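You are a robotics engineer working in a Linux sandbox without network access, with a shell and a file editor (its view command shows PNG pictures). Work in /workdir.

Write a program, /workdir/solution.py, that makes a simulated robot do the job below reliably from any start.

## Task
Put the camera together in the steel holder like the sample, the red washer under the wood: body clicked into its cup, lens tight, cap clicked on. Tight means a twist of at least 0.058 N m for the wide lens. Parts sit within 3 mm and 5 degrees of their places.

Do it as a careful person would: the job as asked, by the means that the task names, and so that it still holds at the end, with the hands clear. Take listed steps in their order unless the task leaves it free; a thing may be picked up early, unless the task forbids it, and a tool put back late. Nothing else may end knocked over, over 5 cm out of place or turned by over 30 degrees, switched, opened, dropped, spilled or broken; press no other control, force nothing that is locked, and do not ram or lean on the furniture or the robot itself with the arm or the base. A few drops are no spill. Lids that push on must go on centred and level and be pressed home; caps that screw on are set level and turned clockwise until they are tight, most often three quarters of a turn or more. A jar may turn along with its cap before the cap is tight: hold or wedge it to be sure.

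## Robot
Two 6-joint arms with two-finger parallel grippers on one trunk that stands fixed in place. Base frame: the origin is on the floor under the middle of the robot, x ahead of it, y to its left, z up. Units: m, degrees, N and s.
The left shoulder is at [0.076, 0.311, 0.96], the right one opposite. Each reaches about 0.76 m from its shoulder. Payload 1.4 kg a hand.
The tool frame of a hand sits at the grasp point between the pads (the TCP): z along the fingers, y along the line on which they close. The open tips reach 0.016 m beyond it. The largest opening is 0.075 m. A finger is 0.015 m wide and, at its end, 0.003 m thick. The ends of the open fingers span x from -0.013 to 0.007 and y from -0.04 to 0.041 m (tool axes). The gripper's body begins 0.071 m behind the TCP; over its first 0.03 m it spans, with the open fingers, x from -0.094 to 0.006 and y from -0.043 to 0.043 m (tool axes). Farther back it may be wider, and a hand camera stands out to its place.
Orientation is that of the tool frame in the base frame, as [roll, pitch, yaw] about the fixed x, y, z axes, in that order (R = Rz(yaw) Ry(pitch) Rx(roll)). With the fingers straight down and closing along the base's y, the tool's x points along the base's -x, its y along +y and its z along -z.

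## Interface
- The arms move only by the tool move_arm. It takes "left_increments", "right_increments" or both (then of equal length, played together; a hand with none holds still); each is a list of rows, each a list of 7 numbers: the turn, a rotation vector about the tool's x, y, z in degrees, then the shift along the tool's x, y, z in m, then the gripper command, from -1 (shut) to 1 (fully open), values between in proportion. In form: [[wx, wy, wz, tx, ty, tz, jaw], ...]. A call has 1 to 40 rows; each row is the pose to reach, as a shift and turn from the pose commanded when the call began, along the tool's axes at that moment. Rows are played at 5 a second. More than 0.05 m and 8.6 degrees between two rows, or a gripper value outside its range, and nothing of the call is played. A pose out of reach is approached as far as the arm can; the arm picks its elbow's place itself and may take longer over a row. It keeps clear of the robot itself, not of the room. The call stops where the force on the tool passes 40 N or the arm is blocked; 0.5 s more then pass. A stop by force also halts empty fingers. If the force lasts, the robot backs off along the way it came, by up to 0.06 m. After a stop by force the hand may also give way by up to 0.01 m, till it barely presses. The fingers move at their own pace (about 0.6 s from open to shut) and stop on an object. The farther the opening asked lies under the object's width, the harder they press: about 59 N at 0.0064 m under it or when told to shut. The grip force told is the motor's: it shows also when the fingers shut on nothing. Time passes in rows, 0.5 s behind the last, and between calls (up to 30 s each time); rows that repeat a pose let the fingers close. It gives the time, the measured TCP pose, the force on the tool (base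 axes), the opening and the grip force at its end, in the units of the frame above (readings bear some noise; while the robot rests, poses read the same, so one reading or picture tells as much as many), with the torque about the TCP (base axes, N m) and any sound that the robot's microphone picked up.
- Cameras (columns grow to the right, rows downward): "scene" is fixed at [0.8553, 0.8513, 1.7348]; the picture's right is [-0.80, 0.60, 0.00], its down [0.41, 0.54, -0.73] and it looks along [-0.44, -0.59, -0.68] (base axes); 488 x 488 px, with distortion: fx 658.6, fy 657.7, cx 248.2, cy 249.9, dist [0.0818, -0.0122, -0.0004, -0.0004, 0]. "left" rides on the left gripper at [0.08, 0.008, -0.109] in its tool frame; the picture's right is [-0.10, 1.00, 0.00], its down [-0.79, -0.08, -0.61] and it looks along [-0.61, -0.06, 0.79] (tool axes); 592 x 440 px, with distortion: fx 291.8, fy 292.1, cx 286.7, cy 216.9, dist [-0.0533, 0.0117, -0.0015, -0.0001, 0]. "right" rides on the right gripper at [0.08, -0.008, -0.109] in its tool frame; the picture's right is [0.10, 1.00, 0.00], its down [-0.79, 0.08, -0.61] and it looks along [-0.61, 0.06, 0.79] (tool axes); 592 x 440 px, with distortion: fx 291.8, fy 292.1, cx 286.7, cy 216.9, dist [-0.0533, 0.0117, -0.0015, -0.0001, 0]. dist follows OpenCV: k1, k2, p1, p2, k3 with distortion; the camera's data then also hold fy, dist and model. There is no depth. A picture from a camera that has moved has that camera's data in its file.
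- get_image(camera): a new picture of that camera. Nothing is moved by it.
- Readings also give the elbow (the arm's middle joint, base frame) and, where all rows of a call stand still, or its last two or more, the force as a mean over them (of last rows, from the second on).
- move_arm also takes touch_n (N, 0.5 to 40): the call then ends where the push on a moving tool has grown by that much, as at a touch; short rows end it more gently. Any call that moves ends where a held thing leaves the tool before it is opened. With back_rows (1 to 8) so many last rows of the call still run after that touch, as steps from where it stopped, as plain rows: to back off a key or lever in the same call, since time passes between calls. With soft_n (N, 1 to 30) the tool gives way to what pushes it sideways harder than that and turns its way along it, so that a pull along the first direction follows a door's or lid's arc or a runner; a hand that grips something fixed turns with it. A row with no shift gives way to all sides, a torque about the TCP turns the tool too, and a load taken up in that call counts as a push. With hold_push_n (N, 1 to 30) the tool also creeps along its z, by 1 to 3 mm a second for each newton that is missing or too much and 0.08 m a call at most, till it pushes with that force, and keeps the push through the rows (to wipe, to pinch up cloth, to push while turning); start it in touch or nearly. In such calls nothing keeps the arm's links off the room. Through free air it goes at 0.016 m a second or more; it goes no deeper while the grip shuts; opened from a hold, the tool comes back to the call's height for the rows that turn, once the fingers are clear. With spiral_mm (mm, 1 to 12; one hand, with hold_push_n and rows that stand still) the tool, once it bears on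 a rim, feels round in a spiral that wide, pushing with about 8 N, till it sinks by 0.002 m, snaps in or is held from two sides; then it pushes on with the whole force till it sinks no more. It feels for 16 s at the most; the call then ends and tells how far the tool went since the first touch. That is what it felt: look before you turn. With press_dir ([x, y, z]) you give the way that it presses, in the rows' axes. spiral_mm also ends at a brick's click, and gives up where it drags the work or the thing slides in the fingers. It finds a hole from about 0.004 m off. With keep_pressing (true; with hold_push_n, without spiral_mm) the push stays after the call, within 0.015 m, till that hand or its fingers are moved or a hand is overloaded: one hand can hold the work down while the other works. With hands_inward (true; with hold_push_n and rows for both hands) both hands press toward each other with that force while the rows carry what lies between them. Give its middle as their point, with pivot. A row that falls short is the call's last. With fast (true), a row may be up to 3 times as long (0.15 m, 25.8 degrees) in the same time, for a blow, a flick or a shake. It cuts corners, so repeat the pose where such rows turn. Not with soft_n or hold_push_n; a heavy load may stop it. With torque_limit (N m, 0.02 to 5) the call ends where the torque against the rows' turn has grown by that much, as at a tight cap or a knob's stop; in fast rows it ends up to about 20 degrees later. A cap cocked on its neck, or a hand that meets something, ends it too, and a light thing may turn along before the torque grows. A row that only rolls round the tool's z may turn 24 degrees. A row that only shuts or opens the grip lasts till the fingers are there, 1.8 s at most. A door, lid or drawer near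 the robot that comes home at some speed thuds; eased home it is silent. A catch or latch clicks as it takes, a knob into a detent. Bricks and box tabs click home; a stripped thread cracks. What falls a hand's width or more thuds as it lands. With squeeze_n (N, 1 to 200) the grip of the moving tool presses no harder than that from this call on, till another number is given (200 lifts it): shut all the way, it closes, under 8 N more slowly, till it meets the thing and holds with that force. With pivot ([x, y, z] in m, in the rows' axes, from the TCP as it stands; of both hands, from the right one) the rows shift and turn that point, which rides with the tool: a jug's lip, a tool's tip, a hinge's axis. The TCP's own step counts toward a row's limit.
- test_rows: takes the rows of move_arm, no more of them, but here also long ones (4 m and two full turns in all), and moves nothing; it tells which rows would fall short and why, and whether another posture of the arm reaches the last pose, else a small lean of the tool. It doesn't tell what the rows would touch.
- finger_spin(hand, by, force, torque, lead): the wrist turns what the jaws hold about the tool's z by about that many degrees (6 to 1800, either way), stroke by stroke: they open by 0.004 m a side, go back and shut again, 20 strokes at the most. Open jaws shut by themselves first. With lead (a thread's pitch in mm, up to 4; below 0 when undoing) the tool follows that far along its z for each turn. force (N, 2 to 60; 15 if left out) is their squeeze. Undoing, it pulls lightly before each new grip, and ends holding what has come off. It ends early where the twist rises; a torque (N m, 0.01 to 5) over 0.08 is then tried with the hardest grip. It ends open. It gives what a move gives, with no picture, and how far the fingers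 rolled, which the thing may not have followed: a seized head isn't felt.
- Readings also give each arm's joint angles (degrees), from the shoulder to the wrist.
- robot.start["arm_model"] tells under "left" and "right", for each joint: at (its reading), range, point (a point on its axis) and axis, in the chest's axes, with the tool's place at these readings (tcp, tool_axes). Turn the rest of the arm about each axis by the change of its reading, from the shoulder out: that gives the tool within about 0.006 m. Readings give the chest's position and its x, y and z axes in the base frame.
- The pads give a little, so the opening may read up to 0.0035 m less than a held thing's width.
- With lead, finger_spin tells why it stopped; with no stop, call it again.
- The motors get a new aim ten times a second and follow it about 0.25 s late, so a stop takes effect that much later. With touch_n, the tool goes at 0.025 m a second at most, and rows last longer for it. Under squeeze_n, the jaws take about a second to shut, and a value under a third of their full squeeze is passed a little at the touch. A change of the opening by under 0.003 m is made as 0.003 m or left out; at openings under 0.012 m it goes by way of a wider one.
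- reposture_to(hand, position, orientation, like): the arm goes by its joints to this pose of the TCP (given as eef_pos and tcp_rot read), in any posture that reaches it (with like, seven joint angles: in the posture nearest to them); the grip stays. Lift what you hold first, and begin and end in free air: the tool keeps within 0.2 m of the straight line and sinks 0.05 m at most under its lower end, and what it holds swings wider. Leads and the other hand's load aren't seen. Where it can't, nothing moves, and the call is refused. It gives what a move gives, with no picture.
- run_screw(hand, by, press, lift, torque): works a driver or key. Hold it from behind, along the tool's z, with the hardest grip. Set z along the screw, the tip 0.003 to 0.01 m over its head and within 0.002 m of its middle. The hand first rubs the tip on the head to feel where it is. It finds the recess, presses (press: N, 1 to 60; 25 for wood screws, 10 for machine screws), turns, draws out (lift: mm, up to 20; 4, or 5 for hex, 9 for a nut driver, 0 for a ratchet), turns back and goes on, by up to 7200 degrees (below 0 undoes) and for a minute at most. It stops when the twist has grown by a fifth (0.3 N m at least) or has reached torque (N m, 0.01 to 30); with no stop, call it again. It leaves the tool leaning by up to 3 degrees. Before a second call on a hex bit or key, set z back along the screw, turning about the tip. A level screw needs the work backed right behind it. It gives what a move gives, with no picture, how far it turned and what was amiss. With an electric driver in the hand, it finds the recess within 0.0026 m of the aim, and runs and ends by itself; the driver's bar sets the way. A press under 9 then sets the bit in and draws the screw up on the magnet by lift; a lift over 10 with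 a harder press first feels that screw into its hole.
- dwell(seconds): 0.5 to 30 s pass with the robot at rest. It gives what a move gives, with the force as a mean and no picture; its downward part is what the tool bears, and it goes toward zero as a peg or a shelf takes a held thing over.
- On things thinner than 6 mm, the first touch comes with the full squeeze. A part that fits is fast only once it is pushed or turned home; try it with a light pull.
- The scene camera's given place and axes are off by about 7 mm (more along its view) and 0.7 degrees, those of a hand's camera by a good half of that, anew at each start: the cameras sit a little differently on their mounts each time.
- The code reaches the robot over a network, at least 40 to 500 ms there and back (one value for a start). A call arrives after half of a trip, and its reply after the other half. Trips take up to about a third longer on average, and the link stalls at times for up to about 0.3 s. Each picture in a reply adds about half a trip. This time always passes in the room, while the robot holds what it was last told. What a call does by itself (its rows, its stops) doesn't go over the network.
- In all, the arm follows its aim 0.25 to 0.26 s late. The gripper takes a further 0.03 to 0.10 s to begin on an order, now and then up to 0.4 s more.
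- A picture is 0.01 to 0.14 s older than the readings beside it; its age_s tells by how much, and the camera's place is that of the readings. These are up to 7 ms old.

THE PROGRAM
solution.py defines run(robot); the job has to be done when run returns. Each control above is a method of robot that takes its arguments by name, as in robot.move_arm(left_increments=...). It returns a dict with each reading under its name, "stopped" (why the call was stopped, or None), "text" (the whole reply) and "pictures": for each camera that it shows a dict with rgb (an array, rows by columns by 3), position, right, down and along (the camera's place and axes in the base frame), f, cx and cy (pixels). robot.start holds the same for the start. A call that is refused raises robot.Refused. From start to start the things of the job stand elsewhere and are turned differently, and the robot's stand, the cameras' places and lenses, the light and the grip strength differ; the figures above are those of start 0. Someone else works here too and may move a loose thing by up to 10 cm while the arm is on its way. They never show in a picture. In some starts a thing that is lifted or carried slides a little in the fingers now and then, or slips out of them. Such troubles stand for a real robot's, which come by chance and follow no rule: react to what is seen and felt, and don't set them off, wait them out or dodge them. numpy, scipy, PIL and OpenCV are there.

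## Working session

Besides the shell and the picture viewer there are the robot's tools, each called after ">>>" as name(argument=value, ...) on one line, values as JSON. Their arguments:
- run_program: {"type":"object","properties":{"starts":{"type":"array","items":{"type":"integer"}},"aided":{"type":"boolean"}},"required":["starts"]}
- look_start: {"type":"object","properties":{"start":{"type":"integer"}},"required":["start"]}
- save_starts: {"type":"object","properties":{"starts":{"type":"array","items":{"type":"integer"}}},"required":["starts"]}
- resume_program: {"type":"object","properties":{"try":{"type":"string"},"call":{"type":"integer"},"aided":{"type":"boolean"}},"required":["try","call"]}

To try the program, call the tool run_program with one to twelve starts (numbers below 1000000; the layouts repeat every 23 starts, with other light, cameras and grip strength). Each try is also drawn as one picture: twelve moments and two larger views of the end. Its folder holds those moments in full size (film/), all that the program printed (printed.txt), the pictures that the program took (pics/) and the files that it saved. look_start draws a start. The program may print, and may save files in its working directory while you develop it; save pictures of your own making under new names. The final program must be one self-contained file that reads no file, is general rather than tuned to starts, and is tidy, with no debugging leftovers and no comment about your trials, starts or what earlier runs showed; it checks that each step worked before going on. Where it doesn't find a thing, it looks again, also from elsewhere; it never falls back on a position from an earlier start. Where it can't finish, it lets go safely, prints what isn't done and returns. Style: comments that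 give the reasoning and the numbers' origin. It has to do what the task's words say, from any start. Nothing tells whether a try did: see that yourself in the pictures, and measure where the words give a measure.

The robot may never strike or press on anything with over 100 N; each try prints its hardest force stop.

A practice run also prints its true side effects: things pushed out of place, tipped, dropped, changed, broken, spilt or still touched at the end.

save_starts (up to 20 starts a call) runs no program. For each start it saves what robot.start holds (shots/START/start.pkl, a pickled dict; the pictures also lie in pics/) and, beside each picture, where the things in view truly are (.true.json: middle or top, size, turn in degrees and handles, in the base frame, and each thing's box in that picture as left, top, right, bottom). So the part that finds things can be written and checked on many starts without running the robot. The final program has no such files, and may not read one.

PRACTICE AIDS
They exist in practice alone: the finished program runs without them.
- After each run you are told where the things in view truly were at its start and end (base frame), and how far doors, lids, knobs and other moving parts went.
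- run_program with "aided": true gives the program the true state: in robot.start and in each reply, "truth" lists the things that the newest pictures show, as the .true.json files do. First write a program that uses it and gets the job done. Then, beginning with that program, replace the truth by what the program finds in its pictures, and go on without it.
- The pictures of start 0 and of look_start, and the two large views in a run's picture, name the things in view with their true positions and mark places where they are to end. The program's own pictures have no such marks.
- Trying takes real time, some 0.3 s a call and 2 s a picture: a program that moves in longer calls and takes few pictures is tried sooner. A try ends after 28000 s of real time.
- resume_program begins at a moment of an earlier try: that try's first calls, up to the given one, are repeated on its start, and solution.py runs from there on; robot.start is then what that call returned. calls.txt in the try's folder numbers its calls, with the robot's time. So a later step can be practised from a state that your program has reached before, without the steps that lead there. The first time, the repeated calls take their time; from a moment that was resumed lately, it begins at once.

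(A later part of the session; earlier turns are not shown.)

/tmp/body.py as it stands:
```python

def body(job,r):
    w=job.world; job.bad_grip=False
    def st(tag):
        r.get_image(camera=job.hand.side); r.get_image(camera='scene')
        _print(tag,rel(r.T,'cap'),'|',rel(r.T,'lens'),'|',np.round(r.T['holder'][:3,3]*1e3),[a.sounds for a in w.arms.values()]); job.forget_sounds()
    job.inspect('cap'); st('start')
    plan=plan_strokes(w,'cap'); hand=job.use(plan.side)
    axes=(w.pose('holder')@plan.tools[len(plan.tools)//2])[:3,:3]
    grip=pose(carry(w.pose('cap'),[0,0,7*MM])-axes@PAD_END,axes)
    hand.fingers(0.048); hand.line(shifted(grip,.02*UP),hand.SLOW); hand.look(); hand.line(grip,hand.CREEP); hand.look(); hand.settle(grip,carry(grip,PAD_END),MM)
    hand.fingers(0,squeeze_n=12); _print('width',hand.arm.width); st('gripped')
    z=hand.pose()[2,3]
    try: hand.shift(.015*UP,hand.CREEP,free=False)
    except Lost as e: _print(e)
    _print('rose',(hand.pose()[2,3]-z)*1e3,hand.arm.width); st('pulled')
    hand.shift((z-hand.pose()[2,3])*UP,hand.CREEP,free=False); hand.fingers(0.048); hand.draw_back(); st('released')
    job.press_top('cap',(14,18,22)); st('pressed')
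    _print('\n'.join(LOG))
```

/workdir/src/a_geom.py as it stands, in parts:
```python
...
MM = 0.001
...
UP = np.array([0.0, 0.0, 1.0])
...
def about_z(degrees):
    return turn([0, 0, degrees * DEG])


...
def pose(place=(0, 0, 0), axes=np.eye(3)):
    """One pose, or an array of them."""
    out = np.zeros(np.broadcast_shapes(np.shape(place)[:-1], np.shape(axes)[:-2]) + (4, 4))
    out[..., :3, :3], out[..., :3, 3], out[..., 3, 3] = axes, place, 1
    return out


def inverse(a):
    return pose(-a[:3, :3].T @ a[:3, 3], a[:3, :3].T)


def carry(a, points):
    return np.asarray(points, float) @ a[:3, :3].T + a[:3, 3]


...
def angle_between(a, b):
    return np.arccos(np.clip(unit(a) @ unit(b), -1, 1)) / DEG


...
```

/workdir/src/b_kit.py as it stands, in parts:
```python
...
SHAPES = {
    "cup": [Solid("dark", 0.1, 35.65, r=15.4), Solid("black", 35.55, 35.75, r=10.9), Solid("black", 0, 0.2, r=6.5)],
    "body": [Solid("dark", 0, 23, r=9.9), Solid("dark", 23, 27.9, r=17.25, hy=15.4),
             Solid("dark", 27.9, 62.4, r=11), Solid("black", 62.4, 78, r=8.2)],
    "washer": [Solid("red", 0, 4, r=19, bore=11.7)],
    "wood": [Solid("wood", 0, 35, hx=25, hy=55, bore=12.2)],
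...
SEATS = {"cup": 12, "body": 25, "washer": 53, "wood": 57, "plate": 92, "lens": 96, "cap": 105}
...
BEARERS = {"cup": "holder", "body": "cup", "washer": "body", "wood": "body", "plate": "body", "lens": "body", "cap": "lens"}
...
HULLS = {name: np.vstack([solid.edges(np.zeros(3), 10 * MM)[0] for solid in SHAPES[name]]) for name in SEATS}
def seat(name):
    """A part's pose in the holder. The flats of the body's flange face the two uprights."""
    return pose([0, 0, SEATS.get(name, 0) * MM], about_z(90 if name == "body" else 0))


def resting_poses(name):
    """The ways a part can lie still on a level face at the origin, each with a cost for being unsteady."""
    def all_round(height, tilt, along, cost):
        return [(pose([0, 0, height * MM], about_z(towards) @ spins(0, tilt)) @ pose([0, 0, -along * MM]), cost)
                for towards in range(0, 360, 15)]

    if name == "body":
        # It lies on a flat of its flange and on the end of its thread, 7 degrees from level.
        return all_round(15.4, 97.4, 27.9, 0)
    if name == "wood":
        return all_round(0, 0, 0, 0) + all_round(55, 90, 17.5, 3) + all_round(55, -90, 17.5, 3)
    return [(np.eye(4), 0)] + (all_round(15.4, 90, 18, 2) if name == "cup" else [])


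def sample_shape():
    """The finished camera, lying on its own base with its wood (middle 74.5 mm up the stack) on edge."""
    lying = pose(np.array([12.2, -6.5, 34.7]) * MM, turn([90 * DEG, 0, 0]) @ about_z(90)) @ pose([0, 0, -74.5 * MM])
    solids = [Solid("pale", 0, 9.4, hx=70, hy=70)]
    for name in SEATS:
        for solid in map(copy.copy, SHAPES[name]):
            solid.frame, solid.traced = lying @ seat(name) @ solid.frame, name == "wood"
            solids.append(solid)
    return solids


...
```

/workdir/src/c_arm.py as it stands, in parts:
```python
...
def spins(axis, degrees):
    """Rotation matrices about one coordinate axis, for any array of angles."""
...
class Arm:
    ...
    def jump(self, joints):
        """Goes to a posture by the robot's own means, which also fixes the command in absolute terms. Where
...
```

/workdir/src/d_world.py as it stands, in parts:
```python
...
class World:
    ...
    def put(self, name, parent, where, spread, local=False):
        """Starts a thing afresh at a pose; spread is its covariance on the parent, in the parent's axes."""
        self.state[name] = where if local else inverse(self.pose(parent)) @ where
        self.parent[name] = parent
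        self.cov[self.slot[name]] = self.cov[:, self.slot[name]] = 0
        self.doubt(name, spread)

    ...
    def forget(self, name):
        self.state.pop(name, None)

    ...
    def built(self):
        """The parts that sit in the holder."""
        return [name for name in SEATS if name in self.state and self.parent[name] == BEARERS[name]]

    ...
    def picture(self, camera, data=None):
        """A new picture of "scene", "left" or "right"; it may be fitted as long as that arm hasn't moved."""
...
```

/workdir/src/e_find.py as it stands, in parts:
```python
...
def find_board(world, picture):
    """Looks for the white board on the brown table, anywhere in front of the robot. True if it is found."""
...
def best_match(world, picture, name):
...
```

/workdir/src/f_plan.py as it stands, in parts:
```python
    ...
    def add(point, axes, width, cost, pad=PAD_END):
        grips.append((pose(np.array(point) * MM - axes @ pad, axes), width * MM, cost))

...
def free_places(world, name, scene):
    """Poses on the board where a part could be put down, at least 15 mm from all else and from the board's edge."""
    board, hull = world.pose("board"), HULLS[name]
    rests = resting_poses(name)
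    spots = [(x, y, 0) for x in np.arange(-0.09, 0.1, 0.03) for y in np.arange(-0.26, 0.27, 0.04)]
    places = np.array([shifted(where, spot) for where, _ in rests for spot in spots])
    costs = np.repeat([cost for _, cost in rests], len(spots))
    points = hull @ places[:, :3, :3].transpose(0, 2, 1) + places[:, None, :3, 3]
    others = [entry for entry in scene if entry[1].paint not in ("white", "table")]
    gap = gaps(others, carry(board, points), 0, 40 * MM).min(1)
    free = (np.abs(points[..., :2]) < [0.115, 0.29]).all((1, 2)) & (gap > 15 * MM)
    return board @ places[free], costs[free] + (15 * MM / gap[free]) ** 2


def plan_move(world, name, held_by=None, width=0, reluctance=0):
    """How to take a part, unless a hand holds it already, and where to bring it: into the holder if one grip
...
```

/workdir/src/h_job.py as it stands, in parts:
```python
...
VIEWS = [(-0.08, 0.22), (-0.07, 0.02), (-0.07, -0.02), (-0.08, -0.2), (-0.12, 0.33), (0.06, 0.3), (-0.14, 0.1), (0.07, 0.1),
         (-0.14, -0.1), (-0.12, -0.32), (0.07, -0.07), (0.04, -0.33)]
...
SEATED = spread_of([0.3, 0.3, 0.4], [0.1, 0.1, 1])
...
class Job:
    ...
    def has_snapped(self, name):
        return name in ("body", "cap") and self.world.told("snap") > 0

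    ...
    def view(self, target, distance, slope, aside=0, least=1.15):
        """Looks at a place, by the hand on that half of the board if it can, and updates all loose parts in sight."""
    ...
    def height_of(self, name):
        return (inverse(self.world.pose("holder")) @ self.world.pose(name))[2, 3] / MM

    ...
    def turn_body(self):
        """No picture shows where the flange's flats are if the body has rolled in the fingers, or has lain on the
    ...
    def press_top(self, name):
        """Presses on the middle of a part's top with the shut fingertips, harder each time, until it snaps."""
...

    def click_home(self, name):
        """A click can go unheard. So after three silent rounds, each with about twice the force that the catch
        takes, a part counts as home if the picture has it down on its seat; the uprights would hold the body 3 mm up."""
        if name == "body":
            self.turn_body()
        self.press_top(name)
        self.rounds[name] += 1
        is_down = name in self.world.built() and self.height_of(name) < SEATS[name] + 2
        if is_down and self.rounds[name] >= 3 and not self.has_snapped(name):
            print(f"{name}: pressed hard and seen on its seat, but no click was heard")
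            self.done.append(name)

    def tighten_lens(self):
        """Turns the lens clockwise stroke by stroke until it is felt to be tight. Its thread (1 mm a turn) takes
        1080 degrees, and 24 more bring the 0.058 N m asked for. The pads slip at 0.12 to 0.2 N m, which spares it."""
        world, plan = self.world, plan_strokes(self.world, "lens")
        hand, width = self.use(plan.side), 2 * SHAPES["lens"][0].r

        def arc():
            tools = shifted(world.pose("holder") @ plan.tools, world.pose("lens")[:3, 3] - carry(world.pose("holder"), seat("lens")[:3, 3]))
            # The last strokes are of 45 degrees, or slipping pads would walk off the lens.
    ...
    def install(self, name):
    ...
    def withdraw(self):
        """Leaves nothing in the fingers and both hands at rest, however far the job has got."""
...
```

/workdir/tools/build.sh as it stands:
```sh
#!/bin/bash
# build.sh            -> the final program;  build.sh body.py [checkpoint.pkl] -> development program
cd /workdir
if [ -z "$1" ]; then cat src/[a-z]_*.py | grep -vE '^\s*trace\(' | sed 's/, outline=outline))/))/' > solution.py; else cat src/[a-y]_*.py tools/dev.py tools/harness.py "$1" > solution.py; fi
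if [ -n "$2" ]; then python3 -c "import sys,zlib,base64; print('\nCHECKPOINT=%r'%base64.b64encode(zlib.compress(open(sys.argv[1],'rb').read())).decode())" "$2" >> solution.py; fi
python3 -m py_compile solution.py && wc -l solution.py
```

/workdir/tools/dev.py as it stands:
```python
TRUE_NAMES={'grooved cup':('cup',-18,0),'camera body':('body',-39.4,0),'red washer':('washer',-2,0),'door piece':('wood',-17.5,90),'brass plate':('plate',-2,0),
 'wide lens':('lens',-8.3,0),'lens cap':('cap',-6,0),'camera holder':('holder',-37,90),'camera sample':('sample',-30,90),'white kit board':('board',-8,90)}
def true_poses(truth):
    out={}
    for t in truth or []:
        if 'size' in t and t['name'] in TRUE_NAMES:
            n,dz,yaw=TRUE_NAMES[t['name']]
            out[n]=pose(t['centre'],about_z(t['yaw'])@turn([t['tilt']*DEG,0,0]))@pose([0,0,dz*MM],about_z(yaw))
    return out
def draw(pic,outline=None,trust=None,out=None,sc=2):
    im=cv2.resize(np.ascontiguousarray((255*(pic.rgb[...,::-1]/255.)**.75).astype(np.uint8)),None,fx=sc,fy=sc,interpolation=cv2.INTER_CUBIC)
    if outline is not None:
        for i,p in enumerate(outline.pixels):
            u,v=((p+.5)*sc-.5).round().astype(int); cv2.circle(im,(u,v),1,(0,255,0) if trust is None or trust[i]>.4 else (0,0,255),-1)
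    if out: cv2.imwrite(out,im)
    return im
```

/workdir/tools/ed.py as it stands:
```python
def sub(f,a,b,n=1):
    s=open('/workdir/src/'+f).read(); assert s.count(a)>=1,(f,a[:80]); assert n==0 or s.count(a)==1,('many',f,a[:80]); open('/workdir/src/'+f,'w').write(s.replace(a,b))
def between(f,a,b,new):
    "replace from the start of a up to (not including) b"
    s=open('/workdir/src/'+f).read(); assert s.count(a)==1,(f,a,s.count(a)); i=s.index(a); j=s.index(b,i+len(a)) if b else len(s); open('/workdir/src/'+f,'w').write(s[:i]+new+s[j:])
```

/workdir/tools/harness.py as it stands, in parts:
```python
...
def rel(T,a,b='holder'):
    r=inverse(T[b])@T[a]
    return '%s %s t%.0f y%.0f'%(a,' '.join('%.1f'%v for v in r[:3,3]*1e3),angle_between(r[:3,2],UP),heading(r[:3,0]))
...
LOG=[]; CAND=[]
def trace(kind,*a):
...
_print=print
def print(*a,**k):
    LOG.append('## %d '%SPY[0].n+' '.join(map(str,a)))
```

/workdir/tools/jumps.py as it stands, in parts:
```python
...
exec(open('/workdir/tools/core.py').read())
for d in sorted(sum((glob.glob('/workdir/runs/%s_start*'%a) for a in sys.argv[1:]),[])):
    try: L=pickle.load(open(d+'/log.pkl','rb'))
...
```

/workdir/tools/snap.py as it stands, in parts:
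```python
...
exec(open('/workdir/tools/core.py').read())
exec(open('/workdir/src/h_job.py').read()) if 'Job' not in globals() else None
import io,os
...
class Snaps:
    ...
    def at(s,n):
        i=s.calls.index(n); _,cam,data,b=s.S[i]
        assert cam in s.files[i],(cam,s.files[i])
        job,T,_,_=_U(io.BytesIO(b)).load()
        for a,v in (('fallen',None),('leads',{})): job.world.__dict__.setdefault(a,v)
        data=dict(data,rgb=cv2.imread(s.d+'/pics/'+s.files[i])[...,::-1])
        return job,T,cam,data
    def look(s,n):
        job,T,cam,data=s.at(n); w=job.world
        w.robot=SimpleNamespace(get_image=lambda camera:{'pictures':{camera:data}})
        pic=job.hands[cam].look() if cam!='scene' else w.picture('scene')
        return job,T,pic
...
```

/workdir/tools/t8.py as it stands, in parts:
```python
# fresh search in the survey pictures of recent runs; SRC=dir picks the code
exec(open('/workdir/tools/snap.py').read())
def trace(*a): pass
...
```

```bash
cd /workdir && cp keep/sol_060.py solution.py; for s in 219 220 223; do echo == $s; awk '$2=="SET"{printf "\n%s set %s %s |", $4, $(NF-8), $(NF-6)} $2=="turning"{printf " %s", $7} $2=="TURNED"{printf " | T %s %s E %s", $(NF-8), $(NF-6), $(NF-2)}' runs/064_start$s/trace.txt; echo; done; grep -m3 -E 'SET|TURNED' runs/064_start219/trace.txt
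```

```text
== 219

0 set 29.6 y136 | 29.6 28.7 29.6 | T 26.6 y-93 E 26.8
1 set 29.6 y-48 | 29.6 26.6 26.6 | T 26.6 y-94 E 26.7
0 set 29.6 y-23 | 29.6 26.6 26.6 | T 26.6 y-94 E 26.9
1 set 29.6 y-23 | 29.6 26.6 26.6 | T 26.6 y-94 E 26.2
0 set 28.6 y-69 | 28.6 26.6 26.6 | T 26.6 y-94 E 26.8
1 set 28.6 y-70 | 28.6 26.6 26.6 | T 26.6 y-93 E 26.2
0 set 29.6 y-8 | 29.6 26.6 26.6 | T 26.6 y-93 E 27.0
1 set 29.6 y-8 | 29.6 26.6 26.6 | T 26.6 y-93 E 26.1
0 set 29.6 y-38 | 29.6 26.6 26.6 | T 26.6 y-94 E 27.0
1 set 29.6 y-39 | 29.6 26.6 26.6 | T 26.6 y-94 E 27.1
== 220

0 set 29.6 y136 | 29.6 29.6 29.6 | T 26.6 y-93 E 26.4
1 set 29.6 y-49 | 29.6 26.6 26.6 | T 26.6 y-94 E 26.1
0 set 29.6 y-23 | 29.6 26.6 26.6 | T 26.6 y-94 E 26.1
1 set 29.6 y-24 | 29.6 26.6 26.6 | T 26.6 y-94 E 26.8
0 set 28.6 y-69 | 28.6 26.6 26.6 | T 26.6 y-93 E 26.6
1 set 28.6 y-68 | 28.6 26.6 26.6 | T 26.6 y-93 E 26.5
0 set 29.6 y-8 | 29.6 26.6 26.6 | T 26.6 y-93 E 26.6
1 set 29.6 y-7 | 29.6 26.6 26.6 | T 26.6 y-94 E 26.5
0 set 29.6 y-38 | 29.6 26.6 26.6 | T 26.6 y-93 E 26.4
1 set 29.6 y-39 | 29.6 26.6 26.6 | T 26.6 y-93 E 26.9
== 223

0 set 28.6 y134 | 28.6 26.6 26.6 | T 26.6 y86 E 26.8
1 set 28.6 y134 | 28.6 26.6 26.6 | T 26.6 y86 E 26.1
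0 set 29.6 y157 | 29.6 26.6 26.6 | T 26.6 y86 E 26.2
1 set 29.6 y155 | 29.6 26.6 26.6 | T 26.6 y87 E 26.7
0 set 29.6 y114 | 29.6 26.6 26.6 | T 26.6 y86 E 27.3
1 set 28.6 y112 | 28.6 26.6 26.6 | T 26.6 y87 E 26.4
0 set 29.6 y171 | 29.6 26.6 26.6 | T 26.6 y86 E 26.7
1 set 29.6 y171 | 29.6 26.6 26.6 | T 26.6 y86 E 26.6
0 set 29.6 y142 | 29.6 26.6 26.6 | T 26.6 y86 E 26.7
1 set 29.6 y142 | 29.6 26.6 26.6 | T 26.6 y86 E 26.1
137 SET body 0 ['cup', 'body'] T: -1.0 -1.0 29.6 t2 y136 E: 0.2 -0.0 29.3 t0 y90
167 TURNED body 0 [605. -40.] 0.00 T: 0.0 1.0 26.6 t0 y-93 E: -0.3 0.0 26.8 t0 y90
180 SET body 1 ['cup', 'body'] T: 1.0 0.9 29.6 t2 y-48 E: 0.1 0.1 29.5 t0 y91
```

```bash
cd /workdir && python3 - <<'EOF'
exec(open('/workdir/tools/ed.py').read())
s=open('src/h_job.py').read()
a=s.index('    def click_home(self, name):'); b=s.index('    def tighten_lens(self')
new='''    def click_home(self, name):
        """One round of work on a part that is in place but hasn't clicked. On the uprights, 4 mm over its seat,
        a press would only tip the body, so it is first turned until it is seen to have sunk. A click can go unheard:
        after three silent rounds, each with twice the force that the catch takes, a part on its seat counts as home."""
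        def is_down():
            return name in self.world.built() and self.height_of(name) < SEATS[name] + 3

        for _ in range(3 if name == "body" else 0):
            self.turn_body()
            if is_down() or name not in self.world.built():
                break
        if name in self.world.built() and not self.has_snapped(name):
            self.press_top(name)
            self.rounds[name] += 1
        if self.rounds[name] >= 3 and is_down() and not self.has_snapped(name):
            print(f"{name}: pressed hard and seen on its seat, but no click was heard")
            self.done.append(name)

'''
open('src/h_job.py','w').write(s[:a]+new+s[b:])
sub('b_kit.py','about_z(towards) @ spins(0, tilt))','about_z(towards) @ tilt)')
sub('b_kit.py','all_round(15.4, 97.4, 27.9, 0)','all_round(15.4, spins(0, 97.4), 27.9, 0)')
sub('b_kit.py','''        return all_round(0, 0, 0, 0) + all_round(55, 90, 17.5, 3) + all_round(55, -90, 17.5, 3)
''','''        # Flat, on a long edge or on end.
        return all_round(0, np.eye(3), 0, 0) + all_round(25, spins(1, 90), 17.5, 1) + all_round(55, spins(0, 90), 17.5, 2)
''')
sub('b_kit.py','all_round(15.4, 90, 18, 2)','all_round(15.4, spins(0, 90), 18, 2)')
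sub('f_plan.py','''    """Poses on the board where a part could be put down, at least 15 mm from all else and from the board's edge."""''',
'''    """Poses on the board where a part could be put down, at least 15 mm from all else and 10 mm from the board's edge.
    The table ends just before the board, so places near that edge cost more: what falls there may go on to the floor."""''')
sub('f_plan.py','''    return board @ places[free], costs[free] + (15 * MM / gap[free]) ** 2
''','''    inward = points[free, :, 0].mean(1) - SHAPES["board"][0].low[0]
    return board @ places[free], costs[free] + (15 * MM / gap[free]) ** 2 + (70 * MM / inward) ** 2
''')
EOF
cat tools/snap.py; sed -n 1,30p tools/t9.py; grep -n "self.low\|self.high" src/a_geom.py | head -3
```

```text
# load a run's snapshots: S=Snaps('026_start3'); job,T,pic=S.at(call)
exec(open('/workdir/tools/core.py').read())
exec(open('/workdir/src/h_job.py').read()) if 'Job' not in globals() else None
import io,os
class _U(pickle.Unpickler):
    def persistent_load(s,k): return None if k=='spy' else globals()[k]
class Snaps:
    def __init__(s,run):
        s.d='/workdir/runs/'+run; s.S=pickle.load(open(s.d+'/snaps.pkl','rb'))
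        f=sorted((x for x in os.listdir(s.d+'/pics') if x.endswith('.png')),key=lambda x:int(x.split('_')[0]))
        s.files=f[len(f)-len(s.S):]; s.calls=[x[0] for x in s.S]
    def at(s,n):
        i=s.calls.index(n); _,cam,data,b=s.S[i]
        assert cam in s.files[i],(cam,s.files[i])
        job,T,_,_=_U(io.BytesIO(b)).load()
        for a,v in (('fallen',None),('leads',{})): job.world.__dict__.setdefault(a,v)
        data=dict(data,rgb=cv2.imread(s.d+'/pics/'+s.files[i])[...,::-1])
        return job,T,cam,data
    def look(s,n):
        job,T,cam,data=s.at(n); w=job.world
        w.robot=SimpleNamespace(get_image=lambda camera:{'pictures':{camera:data}})
        pic=job.hands[cam].look() if cam!='scene' else w.picture('scene')
        return job,T,pic
def rel(T,a,b='holder'):
    r=inverse(T[b])@T[a]
    return '%s %s t%.1f y%.0f'%(a,' '.join('%.1f'%v for v in r[:3,3]*1e3),angle_between(r[:3,2],UP),heading(r[:3,0]))
def est(job,a,b='holder'): return rel({a:job.world.pose(a),b:job.world.pose(b)},a,b)
def show(job,pic,names,fit=None,box=None,sc=2):
    w=job.world
    o=fit.outline if fit is not None and hasattr(fit,'outline') else w.outline(pic,names)
    im=draw(pic,o,fit.trust if fit is not None and hasattr(fit,'trust') else None,sc=sc)
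    m=cv2.resize(pic.hidden,None,fx=sc,fy=sc,interpolation=cv2.INTER_NEAREST); im[cv2.morphologyEx(m,cv2.MORPH_GRADIENT,np.ones((2,2),np.uint8))>0]=(255,255,0)
    if box is None:
        c=o.pixels.mean(0); box=np.r_[c-[140,100],c+[140,100]]
    x0,y0,x1,y1=(np.array(box)*sc).astype(int); im=np.pad(im,((400,400),(400,400),(0,0)))[y0+400:y0+400+int(round((box[3]-box[1])*sc)),x0+400:x0+400+int(round((box[2]-box[0])*sc))]
    return np.ascontiguousarray(im[::-1,::-1])
def sheet(ims,cols,out='/workdir/view/a.png'):
    ims=list(ims)+[np.zeros_like(ims[0])]*(-len(ims)%cols)
    cv2.imwrite(out,np.vstack([np.hstack(ims[i:i+cols]) for i in range(0,len(ims),cols)]))
import glob,re,sys,numpy as np,collections
stat=collections.defaultdict(list)
for f in sorted(sum([glob.glob(f'runs/{r}_start*/trace.txt') for r in sys.argv[1:]],[])):
    prev=None; h=0
    for l in open(f):
        m=re.search(r'plan (\w+) (\w+) final.*put\(h(-?\d+) l(-?\d+)',l)
        if m: side=m[2]; h=int(m[3])
        m=re.match(r'(\d+) gate (\w+) ([\d.]+) ([\d.]+) T: (\S+) (\S+) (\S+) .* E: (\S+) (\S+) (\S+)',l)
        if not m: continue
        cur=(int(m[1]),m[2],float(m[3]),float(m[4]),np.array([float(m[5]),float(m[6])]),np.array([float(m[8]),float(m[9])]))
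        if prev and prev[1:3]==cur[1:3] and cur[0]-prev[0]<=4:
            a=np.radians(-30 if side=='left' else 30); out=np.array([np.cos(a),np.sin(a)]); lat=np.array([-out[1],out[0]])
            ok=cur[3]<cur[2]-2
            stat[cur[1],cur[2]].append((ok,prev[2]-prev[3],(cur[5]-prev[5])@out,(cur[5]-prev[5])@lat,prev[3]-cur[3],f[5:17]))
            prev=None
        else: prev=cur
for k,v in sorted(stat.items()):
    ok=np.array([x[0] for x in v]); a=np.array([x[1:5] for x in v])
    print(k,len(v),'ok',ok.sum(),'| ok: under %.1f out %.1f lat %.1f sank %.1f'%tuple(a[ok].mean(0)) if ok.any() else '', '| fail: under %.1f out %.1f lat %.1f sank %.1f'%tuple(a[~ok].mean(0)) if (~ok).any() else '')
92:        self.low = np.array([-(hx or r), -(hy or r), z0]) * MM
93:        self.high = np.array([hx or r, hy or r, z1]) * MM
95:        self.corners = np.array(list(itertools.product(*zip(self.low, self.high))))
```

```bash
cd /workdir && cat tools/core.py; nproc; cat > tools/woodtest.py <<'EOF'
import sys; from multiprocessing import Pool
exec(open('/workdir/tools/snap.py').read())
NEW=resting_poses
ns={}; src=open('/workdir/keep/src_060/b_kit.py').read(); exec(src[src.index('def resting_poses'):src.index('def sample_shape')],globals(),ns); OLD=ns['resting_poses']
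def one(run):
    global resting_poses
    S=Snaps(run); out=[]
    lines=open(S.d+'/trace.txt').read().split('\n')
    takes=[int(l.split()[0]) for l in lines if ' take wood' in l][::3]
    for n in [c for c in S.calls[1:8] if c<20]+takes:
        res=[]
        for f in (OLD,NEW):
            resting_poses=f
            job,T,cam,data=S.at(n)
            if cam=='scene' or 'wood' not in T: break
            job,T,pic=S.look(n); w=job.world
            if 'wood' in w.state: w.forget('wood')
            b=best_match(w,pic,'wood')
            if b.worth>=1.15:
                e=inverse(w.pose('holder'))@w.pose('board')@b.where; t=inverse(T['holder'])@T['wood']
                d=np.linalg.norm(carry(e,HULLS['wood'])[:,None]-carry(t,HULLS['wood']),axis=2).min(1).max()*1e3
                res.append((b.worth,d,angle_between(e[:3,2],UP),abs(e[2,0])))
            else: res.append((b.worth,-1,0,0))
        if len(res)==2: out.append((run,n,res))
    return out
runs=sorted(os.path.basename(d) for p in sys.argv[1:] for d in __import__('glob').glob('/workdir/runs/%s_start*'%p))
R=sum(Pool(4).map(one,runs),[])
for k in (0,1): print('found',sum(r[2][k][1]>=0 for r in R),'wrong',sum(r[2][k][1]>9 for r in R),'of',len(R))
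for run,n,res in R:
    if (res[0][1]<0)!=(res[1][1]<0) or max(res[0][1],res[1][1])>9: print(run,n,np.round(res,2).tolist())
EOF
time python3 tools/woodtest.py 053 059 050
```

```text
# offline access to the program's modules
import glob,pickle,json,time,sys
exec(compile(''.join(open(f).read() for f in sorted(glob.glob(__import__('os').environ.get('SRC','/workdir/src')+'/[a-y]_*.py'))),'src','exec'))
exec(open('/workdir/tools/dev.py').read())
np.set_printoptions(precision=2,suppress=True,linewidth=200)
2
found 46 wrong 4 of 176
found 46 wrong 4 of 176
050_start160 245 [[1.28, 34.37, 89.92, 0.0], [1.28, 34.37, 89.92, 0.0]]
053_start190 213 [[1.17, 34.55, 89.83, 0.01], [1.17, 34.55, 89.83, 0.01]]
053_start191 5 [[1.2, 9.42, 0.71, 0.0], [1.2, 9.42, 0.71, 0.0]]
059_start198 386 [[1.51, 34.43, 89.99, 0.01], [1.51, 34.43, 89.99, 0.01]]
real	4m30.745s
user	8m49.584s
sys	0m3.538s
```

```bash
cd /workdir && cat > tools/mid.py <<'EOF'

BUILT=('cup','body','washer'); TODO=('wood',)
_run=run
def run(robot):
    pics={}
    for cam in ('scene','left','right'): pics.update(robot.get_image(camera=cam)['pictures'])
    class R:
        start=dict(robot.start,pictures=pics); Refused=robot.Refused
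        def __getattr__(s,n): return getattr(robot,n)
    _run(R())
def body(job,r):
    world=job.world
    for hand in job.hands.values():
        hand.arm.jump(hand.rest); hand.parked=True
    assert find_board(world,world.picture('scene'))
    for n in BUILT:
        world.put(n,BEARERS[n],inverse(seat(BEARERS[n]))@seat(n),SEATED,local=True); job.done.append(n)
    for x,y in VIEWS[:4]: job.view(carry(world.pose('board'),[x,y,0]),0.28,30)
    trace('seen','wood',[n for n in SEATS if n in world.state])
    try:
        for n in TODO: job.install(n)
    except (Stuck,Lost) as e: print('STUCK',e)
    job.withdraw(); r.get_image(camera='scene')
    for n in SEATS: LOG.append('END '+rel(r.T,n))
    _print('done',job.done,'calls',r.n)
EOF
tools/build.sh tools/mid.py
```

```text
2351 solution.py
```

>>> resume_program(try="060_start221", call=255, aided=true)

```text
start 221: the program ran to its end; ended at 850 s after 60 calls; force stops 0; side effects: none; picture: runs/065_start221/film.png
truly, at the start (base frame, m): grooved cup middle [0.421, 0.101, 0.776], turned 9.0 degrees; red washer middle [0.49, 0.265, 0.767], turned -90.0 degrees; door piece middle [0.447, -0.165, 0.775], turned -138.0 degrees; brass plate middle [0.585, 0.27, 0.767], turned -90.0 degrees; camera body middle [0.589, 0.348, 0.772], turned 155.0 degrees; wide lens middle [0.527, 0.179, 0.766], turned 150.0 degrees; lens cap middle [0.412, 0.199, 0.761], turned -69.0 degrees; white kit board middle [0.545, 0.06, 0.766], turned -90.0 degrees; camera sample middle [0.593, -0.13, 0.788], turned -90.0 degrees; camera holder middle [0.605, 0.06, 0.795], turned -90.0 degrees
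truly, at the end (base frame, m): grooved cup middle [0.605, 0.059, 0.788], turned -29.0 degrees; red washer middle [0.605, 0.06, 0.813], turned -165.0 degrees; door piece middle [0.605, 0.059, 0.833], turned 90.0 degrees; brass plate middle [0.585, 0.27, 0.767], turned -90.0 degrees; camera body middle [0.605, 0.059, 0.823], turned 89.0 degrees; wide lens middle [0.527, 0.179, 0.766], turned 150.0 degrees; lens cap middle [0.411, 0.199, 0.761], turned -70.0 degrees
truly, parts that move: left mouse button turns from 0 (shut) to 2 (open) degrees: -0 at the start, -0 to -0 on the way, -0 at the end; right mouse button turns from 0 (shut) to 2 (open) degrees: -0 at the start, -0 to -0 on the way, -0 at the end; camera antenna turns from 0 (shut) to 90 (open) degrees: 1.3 at the start, 1.3 to 1.3 on the way, 1.3 at the end; down arrow key slides from 0 (shut) to 2 (open) mm: -0 at the start, -0 to -0 on the way, -0 at the end; left arrow key slides from 0 (shut) to 2 (open) mm: -0 at the start, -0 to -0 on the way, -0 at the end; right control key slides from 0 (shut) to 2 (open) mm: -0 at the start, -0 to -0 on the way, -0 at the end; right arrow key slides from 0 (shut) to 2 (open) mm: -0 at the start, -0 to -0 on the way, -0 at the end; up arrow key slides from 0 (shut) to 2 (open) mm: -0 at the start, -0 to -0 on the way, -0 at the end
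done ['cup', 'body', 'washer', 'wood'] calls 57
```

```bash
cd /workdir && cp keep/sol_060.py solution.py; cut -c1-175 runs/065_start221/trace.txt | head -50
```

```text
13 seen wood ['cup', 'body', 'washer', 'wood', 'plate', 'lens', 'cap'] T: -229.4 -182.8 16.5 t85 y-115 E: -229.5 -182.3 17.7 t85 y1
13 plan wood right final c1.7 w35 take(h-16 l30) put(h-20 l90)
15 take wood 1.40 T: -229.4 -182.8 16.5 t85 y-115 E: -229.9 -182.3 17.5 t85 y2
17 take wood 1.38 T: -229.4 -182.8 16.5 t85 y-115 E: -229.8 -181.8 17.3 t85 y1
19 take wood 1.30 T: -229.4 -182.8 16.5 t85 y-115 E: -229.8 -181.6 17.1 t85 y-1
23 held wood [w1.45 s0.59] [w1.35 s0.59] T: -229.4 -181.8 41.5 t85 y-115 E: -229.7 -181.1 42.5 t85 y180
25 watch -45.8 -3.7
28 held wood [w3.08 s0.72] [w2.90 s0.74] [w2.91 s0.74] T: 2.4 1.0 107.5 t2 y180 E: 3.1 0.3 108.4 t2 y180
31 held wood [w3.13 s0.74] [w2.93 s0.74] [w2.93 s0.74] T: -0.3 0.0 103.5 t1 y180 E: 0.3 -0.1 103.7 t1 y-179
34 held wood [w3.07 s0.74] [w2.87 s0.74] [w2.87 s0.74] T: -0.6 -0.0 96.5 t2 y-179 E: -0.5 -0.8 96.9 t2 y-179
34 gate wood 104 96.9 T: -0.6 -0.0 96.5 t2 y-179 E: -0.5 -0.8 96.9 t2 y-179
37 held wood [w3.06 s0.74] [w2.86 s0.74] [w2.86 s0.74] T: 0.7 0.0 90.5 t1 y180 E: 0.4 0.3 91.3 t1 y-180
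40 held wood [w2.98 s0.74] [w2.79 s0.74] [w2.79 s0.73] T: 0.4 1.0 88.5 t2 y180 E: 0.6 0.5 88.7 t1 y-180
43 held wood [w2.98 s0.75] [w2.78 s0.75] [w2.78 s0.74] T: -0.9 0.0 80.5 t3 y180 E: -0.5 -0.4 80.9 t3 y-180
43 gate wood 87.5 80.9 T: -0.9 0.0 80.5 t3 y180 E: -0.5 -0.4 80.9 t3 y-180
46 held wood [w2.99 s0.78] [w2.79 s0.78] [w2.78 s0.77] T: 0.4 1.0 76.5 t2 y180 E: 0.6 0.8 77.2 t2 y-180
49 held wood [w2.80 s0.75] [w2.61 s0.75] [w2.62 s0.76] T: -0.9 0.0 65.5 t3 y180 E: -0.8 -0.6 66.0 t3 y-180
49 gate wood 74 66.0 T: -0.9 0.0 65.5 t3 y180 E: -0.8 -0.6 66.0 t3 y-180
54 inspect wood [w1.41] [-0.  -0.1  0.1  0.   0.   0.1] T: 0.0 -1.0 57.5 t0 y180 E: 0.1 0.2 57.6 t0 y0
54 travel out8 back1 lift6 lack-0.8 ends 15.8 20.0 min 15.8
END cup 0.0 -1.0 12.0 t0 y-29
END body 0.0 -1.0 25.6 t0 y89
END washer 0.0 0.0 53.0 t0 y-165
END wood 0.0 -1.0 57.5 t0 y180
END plate -20.0 210.0 7.0 t0 y-90
END lens -78.0 119.0 -0.3 t0 y150
END cap -192.2 139.7 -2.7 t19 y-70
```

```bash
cd /workdir; for d in runs/0[2-6]*_start*; do cat $d/trace.txt $d/printed.txt 2>/dev/null | grep -E '(left the tool|has slipped out)' | grep -oE '(cup|body|washer|wood|plate|lens|cap):' | sed "s|^|$(basename $d) |"; done | sort | uniq | awk '{c[$2]++; l[$2]=l[$2]" "$1} END{for(k in c) print k,c[k],l[k]}' | sed 's/_start/\//g'; ls -d runs/0[2-6]*_start* | wc -l
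```

```text
lens: 1  026/13
wood: 7  031/21 038/76 039/83 050/170 053/194 059/198 060/221
plate: 11  032/22 038/76 038/83 039/86 040/108 041/126 045/156 046/163 050/170 051/177 060/230
body: 9  030/8 032/5 034/12 034/6 038/74 042/146 046/162 059/198 060/219
cup: 1  039/86
195
```

```bash
cd /workdir && cat > tools/plantest.py <<'EOF'
import sys; from multiprocessing import Pool
exec(open('/workdir/tools/snap.py').read())
def one(run):
    S=Snaps(run); out=[]
    lines=open(S.d+'/trace.txt').read().split('\n'); seen=set()
    for l in lines:
        a=l.split()
        if len(a)>4 and a[1]=='plan' and a[4]=='relay' and a[2] not in seen:
            seen.add(a[2]); n=min(c for c in S.calls if c>int(a[0])); job,T,cam,data=S.at(n); w=job.world
            if job.hand.held: continue
            t=time.time(); m=plan_move(w,a[2]); t=time.time()-t
            p=carry(inverse(w.pose('board'))@m.put@inverse(m.grip),HULLS[a[2]]).mean(0)*1e3
            out.append('%s %s old %s new %s c%.1f %s %.1fs'%(run[-3:],a[2],a[5],'final' if m.final else 'relay',m.cost,p.round(),t))
    return out
runs=sorted(os.path.basename(d) for p in sys.argv[1:] for d in __import__('glob').glob('/workdir/runs/%s_start*'%p))
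print('\n'.join(sum(Pool(2).map(one,runs),[])))
EOF
time python3 tools/plantest.py 053 059 050
```

```text
160 cup old c10.3 new relay c11.0 [-30. 260.  15.] 25.3s
160 body old c13.2 new relay c13.7 [-28. 109.  14.] 4.5s
160 wood old c11.6 new relay c11.6 [-30.  20.  55.] 3.5s
162 wood old c11.6 new relay c11.5 [-30. -60.  55.] 3.7s
170 wood old c11.8 new relay c11.9 [ -60. -100.   55.] 3.1s
185 wood old c11.6 new relay c11.6 [-30. -60.  55.] 3.4s
186 body old c7.5 new relay c8.5 [-28.  69.  14.] 4.0s
187 body old c8.0 new relay c8.6 [-35. 132.  14.] 2.3s
188 body old c8.9 new relay c9.8 [-37.  67.  14.] 1.7s
188 wood old c11.7 new relay c11.6 [-30. -20.  55.] 3.3s
188 plate old c11.4 new relay c11.9 [-30. 140.   2.] 5.2s
189 body old c7.6 new relay c8.4 [-30. 109.  14.] 3.0s
189 wood old c12.2 new relay c12.1 [-30.  20.  55.] 3.5s
190 cup old c8.4 new relay c9.4 [-30. 140.  18.] 4.5s
190 wood old c11.8 new relay c12.1 [-30. -60.  55.] 3.7s
193 wood old c11.8 new relay c12.0 [ -60. -100.   55.] 3.0s
194 wood old c11.9 new relay c12.0 [-30. -60.  55.] 3.3s
195 body old c7.8 new relay c8.4 [-32.  91.  14.] 3.9s
201 body old c8.4 new relay c9.2 [ 92. 251.  14.] 2.7s
196 wood old c11.3 new relay c11.4 [-30. -60.  55.] 3.6s
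198 body old c9.0 new relay c10.0 [-28.  29.  14.] 4.1s
198 wood old c13.3 new relay c13.4 [-60. -20.  55.] 3.0s
202 body old c9.0 new relay c9.6 [-28. 109.  14.] 2.6s
real	0m52.486s
user	1m39.028s
sys	0m2.242s
```

```bash
cd /workdir && python3 - <<'EOF'
exec(open('/workdir/tools/ed.py').read())
sub('f_plan.py','(70 * MM / inward)','(50 * MM / inward)')
sub('b_kit.py','spins(0, 90), 17.5, 2)','spins(0, 90), 17.5, 2.5)')
EOF
python3 tools/plantest.py 053 059 050 | grep wood; tools/build.sh && mkdir -p keep/src_066 && cp src/* keep/src_066/ && cp solution.py keep/sol_066.py; diff keep/sol_060.py solution.py | grep -c '^[<>]'; awk 'length>140' solution.py | wc -l
```

```text
160 wood old c11.6 new relay c11.7 [-60. -20.  55.] 3.5s
162 wood old c11.6 new relay c11.7 [-60. -60.  55.] 3.3s
170 wood old c11.8 new relay c11.9 [ -60. -100.   55.] 3.0s
185 wood old c11.6 new relay c11.7 [-60. -60.  55.] 3.2s
188 wood old c11.7 new relay c11.9 [-30. -20.  55.] 3.2s
189 wood old c12.2 new relay c12.4 [-30.  20.  55.] 3.2s
190 wood old c11.8 new relay c12.3 [ -60. -180.   55.] 3.7s
193 wood old c11.8 new relay c11.9 [ -60. -100.   55.] 3.2s
194 wood old c11.9 new relay c12.0 [-60. -60.  55.] 3.2s
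196 wood old c11.3 new relay c11.4 [-60. -60.  55.] 3.4s
198 wood old c13.3 new relay c13.4 [-60. -20.  55.] 2.9s
2234 solution.py
46
1
```

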